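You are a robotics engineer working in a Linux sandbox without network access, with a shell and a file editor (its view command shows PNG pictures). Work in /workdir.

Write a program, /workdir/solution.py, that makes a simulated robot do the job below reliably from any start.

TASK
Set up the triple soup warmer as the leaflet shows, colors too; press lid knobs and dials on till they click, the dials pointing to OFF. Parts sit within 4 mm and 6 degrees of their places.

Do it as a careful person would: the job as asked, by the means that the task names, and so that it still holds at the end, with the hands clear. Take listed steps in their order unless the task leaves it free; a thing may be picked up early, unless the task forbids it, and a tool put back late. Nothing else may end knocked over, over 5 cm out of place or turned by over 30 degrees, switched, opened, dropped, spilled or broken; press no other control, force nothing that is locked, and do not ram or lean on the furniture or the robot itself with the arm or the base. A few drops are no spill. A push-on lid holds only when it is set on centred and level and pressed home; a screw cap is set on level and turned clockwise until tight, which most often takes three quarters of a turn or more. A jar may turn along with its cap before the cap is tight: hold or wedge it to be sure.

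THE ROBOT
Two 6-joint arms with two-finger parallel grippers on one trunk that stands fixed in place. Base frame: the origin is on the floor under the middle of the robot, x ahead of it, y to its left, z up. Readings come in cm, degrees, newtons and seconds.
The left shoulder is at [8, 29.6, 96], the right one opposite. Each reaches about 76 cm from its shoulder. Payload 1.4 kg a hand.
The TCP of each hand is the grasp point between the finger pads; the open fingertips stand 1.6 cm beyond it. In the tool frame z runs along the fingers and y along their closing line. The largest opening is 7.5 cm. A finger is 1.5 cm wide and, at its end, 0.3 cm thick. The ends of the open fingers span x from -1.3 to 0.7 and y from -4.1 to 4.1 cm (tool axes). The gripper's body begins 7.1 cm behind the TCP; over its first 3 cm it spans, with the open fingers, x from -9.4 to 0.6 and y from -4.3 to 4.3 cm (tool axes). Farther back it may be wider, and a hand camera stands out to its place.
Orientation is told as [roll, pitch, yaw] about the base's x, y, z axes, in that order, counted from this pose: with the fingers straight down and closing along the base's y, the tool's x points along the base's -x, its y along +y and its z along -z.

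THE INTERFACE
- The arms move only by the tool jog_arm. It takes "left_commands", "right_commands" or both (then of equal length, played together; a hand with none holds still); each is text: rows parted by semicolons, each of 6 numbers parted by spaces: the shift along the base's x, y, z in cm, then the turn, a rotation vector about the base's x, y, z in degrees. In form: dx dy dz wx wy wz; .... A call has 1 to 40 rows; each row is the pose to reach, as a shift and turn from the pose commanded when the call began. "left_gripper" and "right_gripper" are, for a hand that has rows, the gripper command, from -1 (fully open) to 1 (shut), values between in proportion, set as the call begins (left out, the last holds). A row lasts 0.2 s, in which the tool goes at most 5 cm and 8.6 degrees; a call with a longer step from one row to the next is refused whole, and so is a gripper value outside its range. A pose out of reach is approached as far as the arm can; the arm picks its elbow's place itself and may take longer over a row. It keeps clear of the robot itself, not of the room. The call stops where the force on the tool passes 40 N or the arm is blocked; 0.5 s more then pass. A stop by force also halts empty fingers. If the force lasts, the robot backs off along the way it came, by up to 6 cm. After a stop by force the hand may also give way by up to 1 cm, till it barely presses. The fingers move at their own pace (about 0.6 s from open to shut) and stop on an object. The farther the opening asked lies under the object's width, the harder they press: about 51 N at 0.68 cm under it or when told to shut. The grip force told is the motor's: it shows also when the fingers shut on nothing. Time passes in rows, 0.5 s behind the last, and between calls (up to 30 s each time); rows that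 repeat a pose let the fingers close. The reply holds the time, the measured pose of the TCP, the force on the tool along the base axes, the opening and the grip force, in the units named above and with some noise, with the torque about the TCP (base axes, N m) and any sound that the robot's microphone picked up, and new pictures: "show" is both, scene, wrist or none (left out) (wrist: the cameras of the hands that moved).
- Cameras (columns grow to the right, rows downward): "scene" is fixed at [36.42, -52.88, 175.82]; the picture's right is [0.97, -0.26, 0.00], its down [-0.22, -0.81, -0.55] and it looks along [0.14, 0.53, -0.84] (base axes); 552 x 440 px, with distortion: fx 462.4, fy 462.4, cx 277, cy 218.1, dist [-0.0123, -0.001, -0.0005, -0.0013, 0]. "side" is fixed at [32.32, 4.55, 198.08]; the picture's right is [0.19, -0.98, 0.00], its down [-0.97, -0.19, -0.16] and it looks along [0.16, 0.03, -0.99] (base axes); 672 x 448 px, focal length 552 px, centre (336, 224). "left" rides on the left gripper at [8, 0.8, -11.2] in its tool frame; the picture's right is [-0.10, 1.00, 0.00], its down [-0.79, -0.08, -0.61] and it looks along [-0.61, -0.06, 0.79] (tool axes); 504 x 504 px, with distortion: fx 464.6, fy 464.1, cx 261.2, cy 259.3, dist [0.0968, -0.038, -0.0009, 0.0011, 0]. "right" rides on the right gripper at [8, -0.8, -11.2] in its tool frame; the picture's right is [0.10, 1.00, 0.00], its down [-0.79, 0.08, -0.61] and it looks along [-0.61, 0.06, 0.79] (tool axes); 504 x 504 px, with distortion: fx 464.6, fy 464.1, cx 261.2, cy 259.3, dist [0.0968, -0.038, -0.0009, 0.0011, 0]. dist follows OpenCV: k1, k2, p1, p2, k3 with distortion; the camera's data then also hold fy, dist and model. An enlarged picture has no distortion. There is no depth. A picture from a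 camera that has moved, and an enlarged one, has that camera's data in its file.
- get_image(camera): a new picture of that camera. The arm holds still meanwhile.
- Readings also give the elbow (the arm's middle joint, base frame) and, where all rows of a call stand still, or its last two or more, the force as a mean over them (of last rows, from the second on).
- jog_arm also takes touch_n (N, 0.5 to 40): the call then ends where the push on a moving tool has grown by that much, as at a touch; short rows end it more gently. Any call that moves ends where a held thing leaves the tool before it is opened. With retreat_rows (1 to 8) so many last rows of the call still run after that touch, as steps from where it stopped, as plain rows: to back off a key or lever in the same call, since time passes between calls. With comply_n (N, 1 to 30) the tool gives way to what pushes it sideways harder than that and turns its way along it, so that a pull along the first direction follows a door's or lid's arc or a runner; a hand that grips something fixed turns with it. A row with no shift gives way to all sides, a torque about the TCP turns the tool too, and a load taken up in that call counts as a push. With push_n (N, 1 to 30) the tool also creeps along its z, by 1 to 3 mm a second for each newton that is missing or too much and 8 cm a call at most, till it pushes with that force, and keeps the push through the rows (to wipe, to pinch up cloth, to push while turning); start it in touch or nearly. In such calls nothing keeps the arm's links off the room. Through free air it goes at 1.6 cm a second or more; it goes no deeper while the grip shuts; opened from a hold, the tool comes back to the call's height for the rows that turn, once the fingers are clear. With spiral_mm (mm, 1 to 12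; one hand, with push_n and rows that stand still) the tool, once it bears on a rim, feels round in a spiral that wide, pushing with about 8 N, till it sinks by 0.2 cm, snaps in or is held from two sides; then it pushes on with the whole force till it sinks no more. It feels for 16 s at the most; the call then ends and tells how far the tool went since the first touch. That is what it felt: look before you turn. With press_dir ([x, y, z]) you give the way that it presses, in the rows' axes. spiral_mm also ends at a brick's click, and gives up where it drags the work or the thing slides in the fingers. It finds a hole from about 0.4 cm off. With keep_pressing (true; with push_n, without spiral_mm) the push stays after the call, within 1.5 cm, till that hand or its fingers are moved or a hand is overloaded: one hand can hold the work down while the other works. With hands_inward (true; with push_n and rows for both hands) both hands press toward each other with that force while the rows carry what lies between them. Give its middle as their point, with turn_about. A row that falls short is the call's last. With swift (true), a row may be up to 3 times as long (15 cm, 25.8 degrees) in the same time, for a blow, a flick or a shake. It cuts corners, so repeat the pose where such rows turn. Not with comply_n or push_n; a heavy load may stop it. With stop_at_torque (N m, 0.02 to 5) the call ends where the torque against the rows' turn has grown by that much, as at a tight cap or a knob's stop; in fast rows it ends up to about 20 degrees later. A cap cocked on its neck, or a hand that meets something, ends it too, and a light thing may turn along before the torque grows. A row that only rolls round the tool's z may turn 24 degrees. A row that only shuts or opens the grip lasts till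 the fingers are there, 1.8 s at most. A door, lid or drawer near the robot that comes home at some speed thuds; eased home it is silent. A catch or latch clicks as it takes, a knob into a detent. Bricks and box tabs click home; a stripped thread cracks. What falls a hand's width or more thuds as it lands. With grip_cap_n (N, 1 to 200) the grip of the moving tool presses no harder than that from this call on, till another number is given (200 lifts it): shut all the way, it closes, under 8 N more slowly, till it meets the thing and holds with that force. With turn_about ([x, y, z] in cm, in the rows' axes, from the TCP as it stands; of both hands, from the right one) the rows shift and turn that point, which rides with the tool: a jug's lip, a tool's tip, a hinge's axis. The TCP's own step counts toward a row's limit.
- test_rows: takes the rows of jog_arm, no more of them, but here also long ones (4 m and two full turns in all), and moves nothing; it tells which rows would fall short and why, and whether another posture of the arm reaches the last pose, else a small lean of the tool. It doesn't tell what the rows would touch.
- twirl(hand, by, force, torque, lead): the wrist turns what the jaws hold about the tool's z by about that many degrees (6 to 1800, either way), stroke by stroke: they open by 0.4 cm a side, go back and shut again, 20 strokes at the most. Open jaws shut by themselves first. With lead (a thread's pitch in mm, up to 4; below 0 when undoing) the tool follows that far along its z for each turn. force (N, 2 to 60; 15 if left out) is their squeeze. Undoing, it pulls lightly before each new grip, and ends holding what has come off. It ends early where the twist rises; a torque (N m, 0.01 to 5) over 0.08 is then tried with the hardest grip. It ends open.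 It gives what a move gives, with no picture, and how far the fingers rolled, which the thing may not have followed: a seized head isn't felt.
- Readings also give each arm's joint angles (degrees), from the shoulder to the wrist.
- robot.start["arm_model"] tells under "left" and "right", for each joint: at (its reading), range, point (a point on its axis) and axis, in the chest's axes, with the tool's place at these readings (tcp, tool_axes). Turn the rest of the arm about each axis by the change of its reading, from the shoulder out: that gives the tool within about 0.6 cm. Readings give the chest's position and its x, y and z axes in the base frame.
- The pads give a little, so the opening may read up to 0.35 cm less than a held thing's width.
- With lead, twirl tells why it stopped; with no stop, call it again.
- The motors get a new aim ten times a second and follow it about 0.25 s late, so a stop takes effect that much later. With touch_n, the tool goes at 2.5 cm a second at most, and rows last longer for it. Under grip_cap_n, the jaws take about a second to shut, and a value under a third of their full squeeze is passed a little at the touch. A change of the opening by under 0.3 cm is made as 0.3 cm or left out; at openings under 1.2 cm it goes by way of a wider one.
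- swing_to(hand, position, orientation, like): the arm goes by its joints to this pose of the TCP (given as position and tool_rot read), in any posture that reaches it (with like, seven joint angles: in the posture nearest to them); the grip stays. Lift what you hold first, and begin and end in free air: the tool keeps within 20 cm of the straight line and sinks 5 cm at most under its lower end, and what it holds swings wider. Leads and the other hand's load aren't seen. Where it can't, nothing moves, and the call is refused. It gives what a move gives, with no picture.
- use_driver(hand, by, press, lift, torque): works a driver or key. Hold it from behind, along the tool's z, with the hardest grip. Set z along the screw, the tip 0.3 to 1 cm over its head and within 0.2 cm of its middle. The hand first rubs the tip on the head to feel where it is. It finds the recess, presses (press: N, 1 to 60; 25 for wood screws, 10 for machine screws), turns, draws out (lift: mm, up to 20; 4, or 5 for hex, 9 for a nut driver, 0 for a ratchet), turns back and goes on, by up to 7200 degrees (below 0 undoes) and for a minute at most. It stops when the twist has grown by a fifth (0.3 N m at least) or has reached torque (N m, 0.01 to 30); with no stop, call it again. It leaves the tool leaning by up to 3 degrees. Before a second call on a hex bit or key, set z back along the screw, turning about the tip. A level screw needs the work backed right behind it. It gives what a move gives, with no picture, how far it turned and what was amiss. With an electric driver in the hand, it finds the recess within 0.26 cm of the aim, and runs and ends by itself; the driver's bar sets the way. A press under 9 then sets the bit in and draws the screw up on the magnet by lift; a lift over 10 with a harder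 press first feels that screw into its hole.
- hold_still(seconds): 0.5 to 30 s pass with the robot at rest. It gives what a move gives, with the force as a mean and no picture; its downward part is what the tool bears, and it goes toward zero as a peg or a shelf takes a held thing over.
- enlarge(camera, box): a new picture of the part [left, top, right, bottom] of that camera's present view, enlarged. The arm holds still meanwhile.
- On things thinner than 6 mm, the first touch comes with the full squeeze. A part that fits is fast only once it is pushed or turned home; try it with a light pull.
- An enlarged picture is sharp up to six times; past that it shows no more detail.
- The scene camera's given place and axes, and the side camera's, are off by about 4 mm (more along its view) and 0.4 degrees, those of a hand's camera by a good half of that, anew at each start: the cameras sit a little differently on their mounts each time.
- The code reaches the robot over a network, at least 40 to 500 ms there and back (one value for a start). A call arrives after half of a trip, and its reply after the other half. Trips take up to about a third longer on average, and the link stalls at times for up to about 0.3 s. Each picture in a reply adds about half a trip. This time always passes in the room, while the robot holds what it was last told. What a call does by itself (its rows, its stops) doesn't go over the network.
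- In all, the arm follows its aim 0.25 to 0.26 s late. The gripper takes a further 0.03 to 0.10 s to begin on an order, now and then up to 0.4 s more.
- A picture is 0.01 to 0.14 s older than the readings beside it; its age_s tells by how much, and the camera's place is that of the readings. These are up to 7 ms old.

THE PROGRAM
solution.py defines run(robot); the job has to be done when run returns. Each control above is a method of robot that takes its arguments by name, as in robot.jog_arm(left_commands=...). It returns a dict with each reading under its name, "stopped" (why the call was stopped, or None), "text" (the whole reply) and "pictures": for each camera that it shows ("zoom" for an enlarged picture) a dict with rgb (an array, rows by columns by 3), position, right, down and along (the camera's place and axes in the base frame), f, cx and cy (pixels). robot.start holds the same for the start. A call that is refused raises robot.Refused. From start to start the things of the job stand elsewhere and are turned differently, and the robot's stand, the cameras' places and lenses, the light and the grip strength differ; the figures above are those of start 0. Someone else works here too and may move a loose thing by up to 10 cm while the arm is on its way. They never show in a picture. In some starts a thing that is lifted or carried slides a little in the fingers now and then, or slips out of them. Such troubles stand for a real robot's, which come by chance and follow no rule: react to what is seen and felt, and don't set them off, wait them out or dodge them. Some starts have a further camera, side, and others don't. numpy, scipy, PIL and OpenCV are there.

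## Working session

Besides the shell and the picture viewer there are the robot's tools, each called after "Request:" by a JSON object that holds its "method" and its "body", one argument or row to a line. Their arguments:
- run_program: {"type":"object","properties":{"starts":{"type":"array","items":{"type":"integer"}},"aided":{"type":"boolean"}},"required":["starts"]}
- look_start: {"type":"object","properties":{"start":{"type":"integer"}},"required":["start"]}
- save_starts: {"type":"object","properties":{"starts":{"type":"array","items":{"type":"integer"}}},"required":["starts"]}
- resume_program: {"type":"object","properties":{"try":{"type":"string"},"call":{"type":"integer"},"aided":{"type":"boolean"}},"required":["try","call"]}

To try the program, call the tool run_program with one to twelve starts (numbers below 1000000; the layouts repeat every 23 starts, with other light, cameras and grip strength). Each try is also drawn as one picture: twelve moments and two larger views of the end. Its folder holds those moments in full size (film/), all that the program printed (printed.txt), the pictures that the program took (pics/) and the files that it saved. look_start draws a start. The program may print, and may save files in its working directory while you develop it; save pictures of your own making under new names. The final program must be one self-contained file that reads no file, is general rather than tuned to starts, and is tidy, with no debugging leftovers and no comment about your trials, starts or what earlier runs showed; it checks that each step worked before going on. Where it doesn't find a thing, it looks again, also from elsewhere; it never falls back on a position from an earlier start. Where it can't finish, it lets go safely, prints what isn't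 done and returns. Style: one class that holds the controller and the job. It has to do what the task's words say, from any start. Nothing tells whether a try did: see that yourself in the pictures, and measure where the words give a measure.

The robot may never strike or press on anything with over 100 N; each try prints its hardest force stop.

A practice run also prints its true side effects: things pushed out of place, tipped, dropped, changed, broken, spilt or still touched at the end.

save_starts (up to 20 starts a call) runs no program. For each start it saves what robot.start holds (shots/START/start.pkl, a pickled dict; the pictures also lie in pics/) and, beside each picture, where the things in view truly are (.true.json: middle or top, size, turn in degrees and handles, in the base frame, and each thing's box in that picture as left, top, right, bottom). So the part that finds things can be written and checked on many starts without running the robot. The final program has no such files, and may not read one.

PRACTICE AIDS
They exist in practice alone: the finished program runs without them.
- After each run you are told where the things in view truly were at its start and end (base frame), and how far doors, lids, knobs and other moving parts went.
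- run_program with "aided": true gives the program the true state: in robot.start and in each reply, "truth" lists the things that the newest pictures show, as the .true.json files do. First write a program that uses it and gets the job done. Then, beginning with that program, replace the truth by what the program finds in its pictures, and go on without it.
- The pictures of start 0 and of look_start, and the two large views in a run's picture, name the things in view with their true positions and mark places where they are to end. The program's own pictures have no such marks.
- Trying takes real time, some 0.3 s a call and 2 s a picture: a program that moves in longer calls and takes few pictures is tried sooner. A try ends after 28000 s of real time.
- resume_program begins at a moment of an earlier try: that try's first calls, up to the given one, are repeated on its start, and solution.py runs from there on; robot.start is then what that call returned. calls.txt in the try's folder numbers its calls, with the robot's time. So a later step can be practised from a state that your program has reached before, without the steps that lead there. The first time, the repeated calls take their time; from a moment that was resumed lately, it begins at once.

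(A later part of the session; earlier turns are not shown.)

View /workdir/v/s.png

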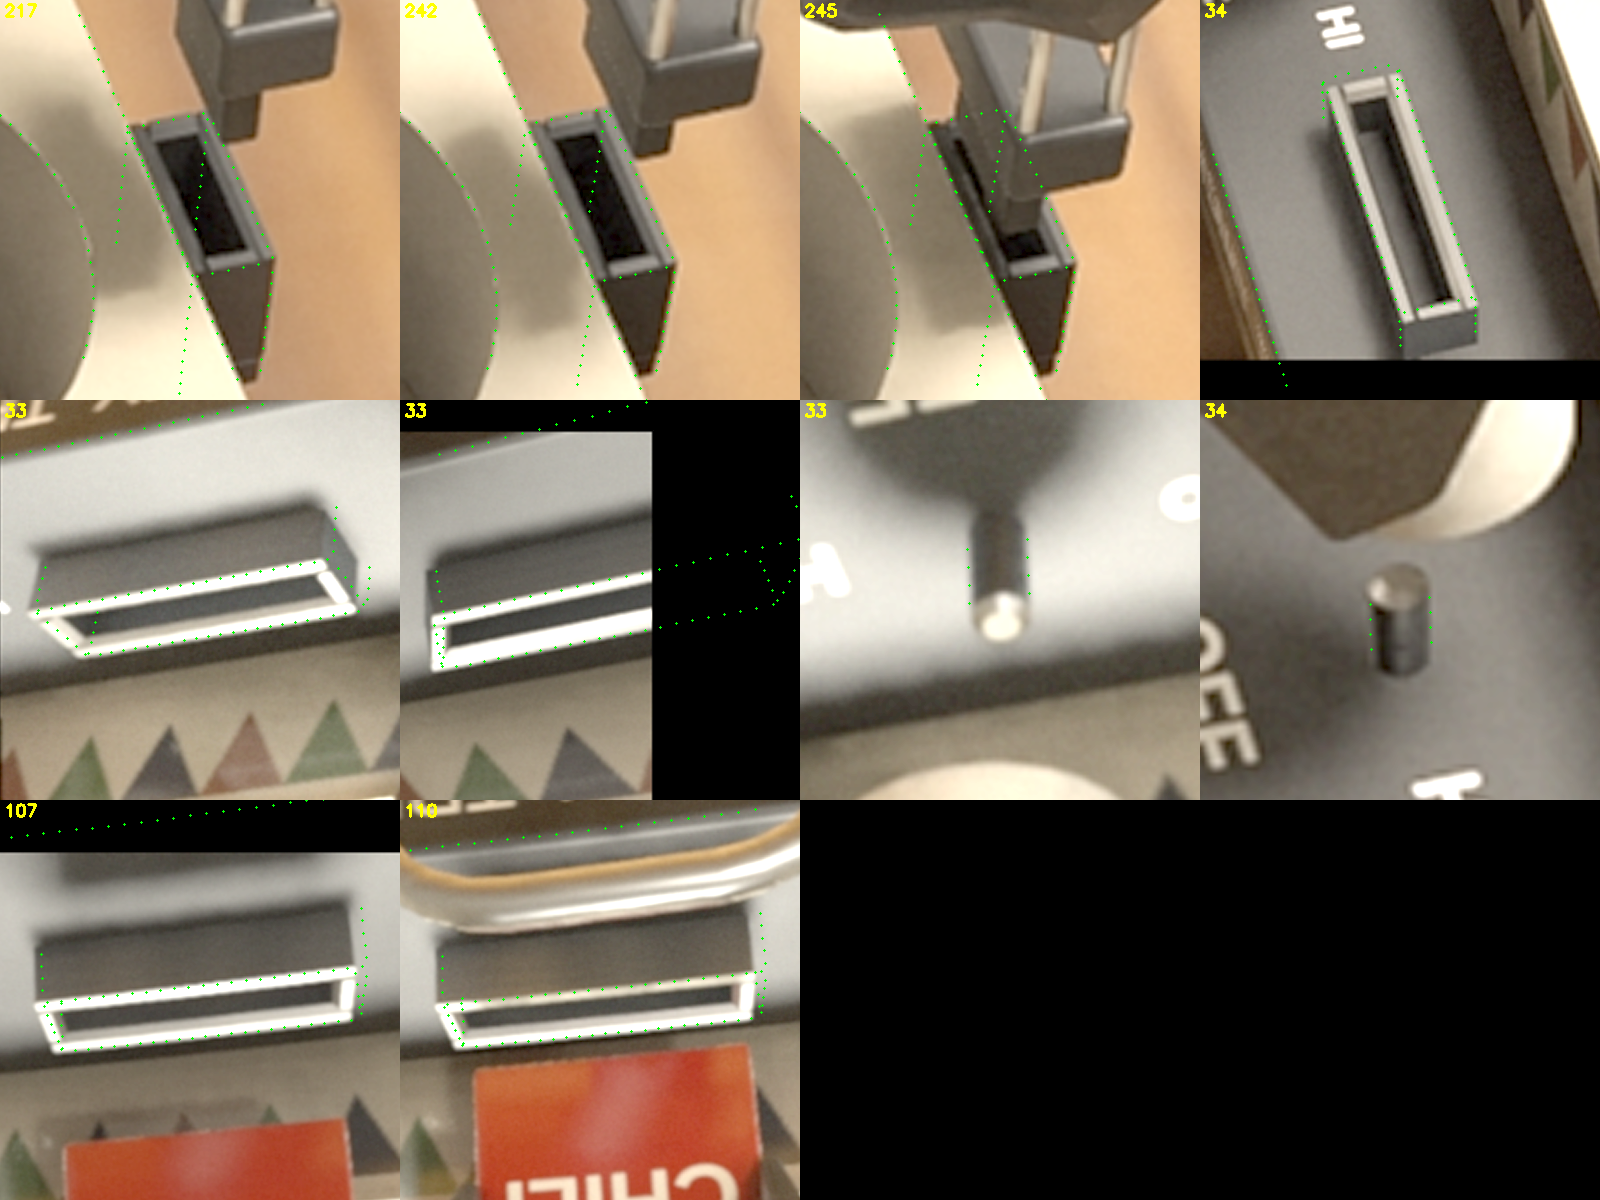

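```bash
cd /workdir; wc -l src/*.py; cat src/a_geometry.py src/b_kit.py
```

```text
  231 src/a_geometry.py
  160 src/b_kit.py
  228 src/c_helpers.py
  294 src/d_estimate.py
  161 src/e_motion.py
  353 src/f_job.py
 1427 total
"""Set up the triple soup warmer with two soft arms.

Every thing, camera and hand is a frame in one Kalman filter. Pictures correct the
frames by matching edge models, so the hands' pose errors are learnt on the way.
Each part is then looked at, gripped, measured in the hand, aligned over its seat,
set down or pressed home, and checked. Units are cm, degrees and newtons.
"""
from types import SimpleNamespace as Record

import cv2
import numpy as np
from scipy.optimize import linear_sum_assignment
from scipy.spatial import ConvexHull
from scipy.spatial.transform import Rotation

# ---------------------------------------------------------------- rigid motions

DOWN = np.diag([-1.0, 1.0, -1.0])
UP = np.array([0.0, 0.0, 1.0])


def turn(vector):
    return Rotation.from_rotvec(vector, degrees=True).as_matrix()


def turn_vector(matrix):
    return Rotation.from_matrix(matrix).as_rotvec(degrees=True)


def rigid(rotation=np.eye(3), position=(0, 0, 0)):
    pose = np.eye(4)
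    pose[:3, :3], pose[:3, 3] = rotation, position
    return pose


def at(x=0.0, y=0.0, z=0.0, yaw=0.0):
    return rigid(turn([0, 0, yaw]), (x, y, z))


def inverse(pose):
    return rigid(pose[:3, :3].T, -pose[:3, :3].T @ pose[:3, 3])


def carry(pose, points):
    return np.asarray(points, float) @ pose[:3, :3].T + pose[:3, 3]


def screw(twist, pivot=np.zeros(3)):
    """The motion that turns about the pivot by twist[3:] and shifts it by twist[:3]."""
    rotation = turn(twist[3:])
    return rigid(rotation, pivot + twist[:3] - rotation @ pivot)


def between(start, end):
    """The twist about the start's origin that leads from one pose to the other."""
    return np.r_[end[:3, 3] - start[:3, 3], turn_vector(end[:3, :3] @ start[:3, :3].T)]


def lever(arm):
    """Maps a twist about some point to the same twist about that point plus arm."""
    matrix = np.eye(6)
    matrix[:3, 3:] = np.radians(np.cross(np.eye(3), arm)).T
    return matrix


def in_world(pose):
    """Maps a twist in a frame's own axes to one in world axes about the world's origin."""
    return lever(-pose[:3, 3]) @ np.kron(np.eye(2), pose[:3, :3])


def heading(pose):
    return np.degrees(np.arctan2(pose[1, 0] - pose[0, 1], pose[0, 0] + pose[1, 1]))


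def lean(pose):
    return np.degrees(np.arccos(np.clip(pose[2, 2], -1, 1)))


def levelled(pose):
    return at(*pose[:3, 3], heading(pose))


def wrap(angle, period=360):
    return (angle + period / 2) % period - period / 2


def unit(vectors):
    return vectors / (np.linalg.norm(vectors, axis=-1, keepdims=True) + 1e-12)


def pointing(azimuth, tilt):
    """Tool axes with level jaws and the fingers tilted from straight down toward azimuth."""
    return turn([0, 0, azimuth]) @ turn([0, -tilt, 0]) @ DOWN


# ---------------------------------------------------------------- edge and solid models

SAMPLE_STEP = 0.08


def edge(centres, tangents, radius=0.0, slope=0.0):
    """Edge samples: sharp ones, or with a radius the two outlines of a round surface."""
    count = len(centres)
    rank = (np.arange(count) * 0.618034 + 0.3) % 1
    sides = (1, -1) if np.any(radius) else (1,)
    return np.vstack([np.c_[centres, unit(np.broadcast_to(tangents, (count, 3))),
                            np.broadcast_to(radius, count), np.full(count, slope),
                            np.full(count, side), rank] for side in sides])


def spread_along(length):
    count = max(2, int(length / SAMPLE_STEP))
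    return (np.arange(count) + 1.0) / (count + 1)


def line(*corners, radius=0.0):
    corners = np.array(corners, float)
    return np.vstack([edge(a + np.outer(spread_along(np.linalg.norm(b - a)), b - a), b - a, radius)
                      for a, b in zip(corners, corners[1:])])


def ring(radius, z, x=0.0, y=0.0):
    angle = 2 * np.pi * spread_along(2 * np.pi * radius)
    cos, sin = np.cos(angle), np.sin(angle)
    return edge(np.c_[x + radius * cos, y + radius * sin, z + 0 * cos], np.c_[-sin, cos, 0 * cos])


def flank(low, high, x=0.0, y=0.0):
    """The outlines of an upright cone between two (radius, z) rings."""
    (r0, z0), (r1, z1) = low, high
    length = np.hypot(r1 - r0, z1 - z0)
    share, slope = spread_along(length), (r0 - r1) / length
    radius = (r0 + share * (r1 - r0)) * length / (z1 - z0)
    z = z0 + share * (z1 - z0) - slope * radius
    return edge(np.c_[x + 0 * z, y + 0 * z, z], UP, radius, slope)


def rim(half_x, half_y, z, x=0.0, y=0.0):
    signs = ((-1, -1), (1, -1), (1, 1), (-1, 1), (-1, -1))
    return line(*[(x + i * half_x, y + j * half_y, z) for i, j in signs])


def posts(half_x, half_y, z0, z1, x=0.0, y=0.0):
    return np.vstack([line((x + i * half_x, y + j * half_y, z0), (x + i * half_x, y + j * half_y, z1))
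                      for i in (-1, 1) for j in (-1, 1)])


def block(half_x, half_y, z0, z1, x=0.0, y=0.0):
    return np.array([(x + i * half_x, y + j * half_y, z) for i in (-1, 1) for j in (-1, 1) for z in (z0, z1)])


def drum(*profile, x=0.0, y=0.0, sides=16):
    angle = np.arange(sides) * 2 * np.pi / sides
    return np.vstack([np.c_[x + r * np.cos(angle), y + r * np.sin(angle), z + 0 * angle] for r, z in profile])


def beam(start, end, radius):
    corners = np.vstack([np.eye(3), -np.eye(3), unit(block(1, 1, -1, 1))]) * radius
    return np.vstack([start + corners, end + corners])


def solid(corners):
    """A convex solid as its planes, with a ball round it."""
    planes = np.unique(ConvexHull(corners).equations.round(5), axis=0)
    centre = corners.mean(0)
    return Record(planes=planes, centre=centre, size=np.linalg.norm(corners - centre, axis=1).max())


def skin(corners, step):
    """Points on the surface of a convex solid, about one step apart."""
    points = []
    for triangle in corners[ConvexHull(corners).simplices]:
        n = int(np.linalg.norm(triangle - np.roll(triangle, 1, 0), axis=1).max() / step) + 1
        points += [np.dot((i, j, n - i - j), triangle) / n for i in range(n + 1) for j in range(n + 1 - i)]
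    points = np.vstack([corners, points])
    return points[np.unique(np.round(points / step), axis=0, return_index=True)[1]]


def shape(edges, bodies, open_bodies=(), step=1.0):
    """A thing's edges, the solids that hide what lies behind it, and those and the points that can collide."""
    solids = [solid(body) for body in bodies]
    return Record(edges=np.vstack(edges), solids=solids, bulk=solids + [solid(body) for body in open_bodies],
                  cloud=np.vstack([skin(body, step) for body in [*bodies, *open_bodies]]))


def placed(solids, pose):
    back = inverse(pose)
    return [Record(planes=s.planes @ back, centre=carry(pose, s.centre), size=s.size) for s in solids]


def gaps(solids, poses, cloud, enough=3.0):
    """The least distance of a cloud of points from each solid (rows) at each of its poses (columns)."""
    points = (cloud @ poses[:, :3, :3].transpose(0, 2, 1) + poses[:, None, :3, 3]).reshape(-1, 3)
    squares, least = (points ** 2).sum(1), np.full((len(solids), len(poses)), enough)
    for row, s in zip(least, solids):
        near = np.flatnonzero(squares - 2 * points @ s.centre < (s.size + enough) ** 2 - s.centre @ s.centre)
        np.minimum.at(row, near // len(cloud), (points[near] @ s.planes[:, :3].T + s.planes[:, 3]).max(1))
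    return least


def hidden(solids, points, eye):
    """Which points lie behind a solid as seen from the eye."""
    rays = eye - points
    directions = unit(rays)
    covered = np.zeros(len(points), bool)
    for s in solids:
        offset = s.centre - eye
        near = np.flatnonzero(~covered & (offset @ offset - (directions @ offset) ** 2 < s.size ** 2))
        if len(near):
            height = points[near] @ s.planes[:, :3].T + s.planes[:, 3] + 0.03
            rate = rays[near] @ s.planes[:, :3].T
            cross = -height / np.where(np.abs(rate) < 1e-9, 1e-9, rate)
            enter = np.where(rate <= -1e-9, cross, 0).max(1)
            leave = np.where(rate > -1e-9, cross, 1).min(1)
            covered[near] = np.maximum(enter, 0) < np.minimum(leave, 1)
    return covered


def outline(edges, eye):
    """Where edge samples appear from the eye: points, their outward normals, and which exist."""
    centre, axis, radius, slope, side = edges[:, :3], edges[:, 3:6], edges[:, 6], edges[:, 7], edges[:, 8]
    distance = np.linalg.norm(eye - centre, axis=1)
    sight = (eye - centre) / distance[:, None]
    across = unit(np.cross(axis, sight))
    toward = np.cross(across, axis)
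    facing = (toward * sight).sum(1)
    a = (radius / distance - slope * (axis * sight).sum(1)) / np.maximum(facing, 1e-6)
    b = 1 - slope ** 2 - a ** 2
    normal = slope[:, None] * axis + a[:, None] * toward + (side * np.sqrt(np.abs(b)))[:, None] * across
    return centre + radius[:, None] * normal, normal, np.where(b > 0.05, facing, 0)


# ---------------------------------------------------------------- the kit, as measured

TABLE, TRAY, LEDGE, DECK = 74.0, 0.8, 3.6, 7.2
BAYS = (13.5, 0.0, -13.5)
SLOT, PIN, SOCKET, CUP_RING = (-9.5, 3.4), (-9.4, -3.4), (7.16, 0.0), (9.04, -6.75)


def warmer_shape():
    edges = [rim(6.5, 21.5, DECK), posts(6.5, 21.5, LEDGE, DECK),
             line((-6.6, -21.45, 3.55), (-12.25, -21.45, 3.55), (-12.25, 21.45, 3.55), (-6.6, 21.45, 3.55)),
             ring(2.55, 5.32, *CUP_RING), ring(2.28, 5.32, *CUP_RING), ring(2.55, 2.03, *CUP_RING),
             flank((2.55, 2.03), (2.55, 5.32), *CUP_RING)]
    bodies = [block(6.5, 21.5, 0, DECK), block(2.9, 21.5, 0, LEDGE, -9.4),
              drum((2.55, 2.03), (2.55, 5.32), x=CUP_RING[0], y=CUP_RING[1])]
    for y in BAYS:
        slot, pin, socket = ((px, py + y) for px, py in (SLOT, PIN, SOCKET))
        edges += [ring(5.215, DECK, 0, y), rim(0.68, 2.68, 4.75, *slot), posts(0.68, 2.68, LEDGE, 4.75, *slot),
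                  flank((0.3, LEDGE), (0.3, 4.68), *pin),
                  rim(0.64, 1.57, 7.12, *socket), posts(0.64, 1.57, 4.5, 7.12, *socket)]
        bodies += [block(0.68, 2.68, LEDGE, 4.75, *slot), block(0.2, 0.2, LEDGE, 4.8, *pin),
                   block(0.64, 1.57, 4.5, 7.12, *socket)]
    return shape(edges, bodies, step=6)


def tray_shape(half_x, half_y, holders=()):
    edges, bodies = [rim(half_x - 0.06, half_y - 0.06, TRAY - 0.06)], [block(half_x, half_y, 0, TRAY)]
    for y, hx, hy, top in holders:
        edges += [rim(hx, hy, top, 0, y), posts(hx, hy, TRAY, top, 0, y)]
        bodies.append(block(hx, hy, TRAY, top, 0, y))
    return shape(edges, bodies, step=6)


def dial_shape():
    return shape([ring(1.39, 1.79), ring(1.5, 0.04), flank((1.5, 0.05), (1.49, 1.6))],
                 [drum((1.5, 0), (1.49, 1.6), (1.39, 1.8))])


def knob_shape():
    return shape([ring(1.4, 2.12), ring(0.9, 0), flank((0.87, 0), (0.95, 0.52)),
                  flank((0.95, 0.52), (1.38, 1.3)), flank((1.38, 1.3), (1.4, 2.12))],
                 [drum((0.88, 0), (0.95, 0.52)), drum((0.95, 0.52), (1.38, 1.3), (1.4, 2.12), (0.6, 2.36))])


def marker_shape():
    return shape([rim(0.275, 2.285, 3.79), rim(0.275, 2.285, 0.01), posts(0.275, 2.285, 0, 3.8)],
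                 [block(0.28, 2.29, 0, 3.8)])


def rest_shape():
    half = [(2.02, 3.6), (2.02, 6.67), (1.93, 7.22), (1.6, 7.7), (1.03, 7.97)]
    loop = half + [(-y, z) for y, z in half[::-1]]
    edges = [line(*[(x, y, z) for y, z in loop], radius=0.175) for x in (-0.655, 0.655)]
    edges += [rim(0.84, 2.36, 3.54), rim(0.84, 2.36, 2.28), posts(0.84, 2.36, 2.4, 3.4),
              rim(0.25, 1.2, 0), posts(0.25, 1.2, 0, 2.2)]
    return shape(edges, [block(0.84, 2.36, 2.28, 3.54), block(0.25, 1.2, 0, 2.28)],
                 [np.array([(x, 1.08 * y, z + 0.15) for y, z in loop for x in (-0.83, 0.83)])])


def cup_shape():
    return shape([ring(2.02, 7.95), ring(1.87, 7.99), ring(2.02, 0), flank((2.035, 0), (2.035, 8))],
                 [drum((2.03, 0), (2.03, 7.95))])


def crock_shape():
    return shape([ring(5.62, 7.17), ring(4.67, 7.17), ring(5.63, 6.33), ring(4.67, 0.25),
                  flank((4.68, 0.5), (5.05, 6.3))],
                 [drum((4.63, 0), (5.0, 6.33), sides=24), drum((5.64, 6.33), (5.62, 7.17), sides=24)])


def lid_shape():
    return shape([ring(5.2, 0.975), ring(5.2, 0.73), ring(4.09, 1.08), ring(0.895, 2.83), ring(0.895, 1.85),
                  flank((0.895, 1.85), (0.895, 2.83)), flank((0.38, 2.83), (0.38, 3.85))],
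                 [drum((5.2, 0.73), (5.2, 0.975), sides=24), drum((0.895, 1.85), (0.895, 2.83)),
                  block(0.25, 0.25, 2.83, 4)], [drum((4.4, 0), (4.1, 1.1), (1, 1.8))])


def finger_shape(side):
    """One finger, with its pad in the plane y = 0 and its back toward side."""
    back = [(x, side * y, z) for x, y, z in ((0.65, 0.32, 1.35), (0.73, 0.5, 0), (0.79, 0.61, -1),
                                             (0.84, 0.86, -2), (0.93, 1.41, -3.5))]
    front = [(x, side * 0.06, z) for x, z in ((-0.72, 1.35), (-1.91, 0), (-3.14, -2), (-4.1, -3.5))]
    sections = [[(near, 0, z), (near, side * thick, z), (far, 0, z), (far, side * thin, z)]
                for z, near, far, thick, thin in ((1.6, 0.65, -0.45, 0.28, 0.25), (0, 0.7, -1.88, 0.48, 0.35),
                                                  (-1.5, 0.8, -2.8, 0.7, 0.45), (-5.6, 1, -5.4, 2.4, 1))]
    return shape([line(*back), line(*front)],
                 [np.vstack(sections[:3]), np.vstack(sections[2:]), block(5, 1.4, -7.1, -5.6, -4.4, side * 1.4)])


def camera_bodies(mount):
    return [carry(mount, block(1, 1, -1, 1)), beam(np.array([-2, 0, -12.3]), mount[:3, 3], 0.5)]


HAND_BODIES = [block(5, 4.3, -10.1, -6.2, -4.4), drum((3, -20), (3, -10), x=-4.4, sides=8)]
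HAND_SOLIDS = [solid(body) for body in HAND_BODIES]
FINGERS = finger_shape(1), finger_shape(-1)
SHAPES = dict(warmer=warmer_shape(), tray=tray_shape(14, 13.5),
              rack=tray_shape(3.5, 21, [(y, 0.52, 2.69, 1.95) for y in (-3.5, -10.5, -17.5)]
                              + [(y, 0.66, 1.52, 2.95) for y in (3.5, 10.5, 17.5)]),
              dial=dial_shape(), knob=knob_shape(), marker=marker_shape(), rest=rest_shape(),
              cup=cup_shape(), crock=crock_shape(), lid=lid_shape())

# The boards of the kit: their shape, the side of the warmer to search first, and the parts that they bring.
BOARDS = {
    "warmer": ("warmer", None, []),
    "crock tray": ("tray", (-6, 40), [("crock", 7.2, -6.8), ("crock", -7.2, 6.8), ("crock", 7.2, 6.8),
                                      ("cup", -7.2, -6.8)]),
    "lid tray": ("tray", (-6, -38), [("lid", -7.2, -6.8), ("lid", 7.2, 6.8), ("lid", 7.2, -6.8)]
                 + [(kind, x, 11 - 4.8 * i) for kind, x in (("dial", -10.5), ("knob", -4.5)) for i in range(3)]),
    "rack": ("rack", (-18, 0), [("rest", 0, y) for y in (17.5, 10.5, 3.5)]
             + [("marker", 0, y) for y in (-3.5, -10.5, -17.5)]),
}

# The leaflet's steps in their order, each with its seats from left to right, and the colours in that order.
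LEAFLET = {
    "dial": [(PIN[0], PIN[1] + y, LEDGE) for y in BAYS],
    "marker": [(SLOT[0], SLOT[1] + y, LEDGE) for y in BAYS],
    "rest": [(SOCKET[0], y, 4.85) for y in BAYS],
    "cup": [(*CUP_RING, 2.3)],
    "crock": [(0, y, 0.87) for y in BAYS],
    "lid": [(0, 0, 6.44)] * 3,
    "knob": [(0, 0, 2.83)] * 3,
}
STACKED_ON = {"lid": "crock", "knob": "lid"}
COLOURS = ("cream", "red", "green")
COLOURED = dict(marker=np.array([(x, y, z) for x, z in ((-0.3, 3.4), (0, 3.82), (0.3, 3.4)) for y in np.linspace(-1.9, 1.9, 12)]),
                crock=drum((5.15, 7.2), (5.68, 6.75)))

# The offsets at which a seat may lie from where it is believed to be, and which of them a try at each would catch.
MISSES = np.mgrid[-0.6:0.61:0.05, -0.6:0.61:0.05].reshape(2, -1).T
CATCHES = np.linalg.norm(MISSES[:, None] - MISSES, axis=2) < 0.17


def handling(width, opening, tips, entry, drops=(0.1,), ahead=0.0, walls=(0,), weight=0.1, symmetry=0, flat=False,
             press=False):
    """How a kind of part is handled.

    width, opening: between the pads, holding and coming down; tips: height of the fingertips on the part;
    ahead, walls: the pads' place ahead of and beside its axis; entry: depth of its seat; drops: heights to let go at;
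    symmetry: the turn after which it looks the same (0 if round); flat: it is gripped square and can't stand alone.
    """
    return Record(**locals())


HANDLING = dict(
    dial=handling(3.0, 4.6, 0.4, 1.25, symmetry=360, press=True),
    marker=handling(4.6, 6.2, 1.9, 1.15, symmetry=360, flat=True),
    rest=handling(4.4, 6.0, 5.4, 2.3, (0.1, 0.6, 1.1), ahead=0.45, symmetry=180, flat=True),
    cup=handling(4.07, 5.3, 6.3, 3.0, (0.2, 1.0, 1.6, 2.1), weight=0.5),
    crock=handling(1.0, 2.6, 5.9, 6.35, (0.6,), walls=(-5.15, 5.15), weight=2.5),
    lid=handling(1.8, 3.8, 1.95, 0.75, weight=0.8),
    knob=handling(2.8, 4.4, 0.7, 1.2, press=True),
)

# Space to keep out of, and where the hands wait and look from, as position, then azimuth and tilt.
ROOM = [solid(block(45, 70, 50, TABLE, 81.5, 18)), solid(block(60, 10, 50, 150, 50, -62))]
LEAFLET_SPACE = solid(np.array([(x, y, z) for x, z in ((13, 0), (25, 35), (45, 35), (45, 0)) for y in (-30, 30)]))
PARKS = dict(left=((25, 44, 99), (15, 12)), right=((25, -36, 99), (0, 12)))
OUTLOOKS = [("left", (44, 18, 98), (-10, 5)), ("right", (44, -16, 95), (15, 5)), ("left", (46, 50, 99), (25, 10)),
            ("left", (40, 28, 100), (0, 5)), ("left", (40, 6, 100), (-25, 5)), ("right", (42, -4, 98), (45, 15))]
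```

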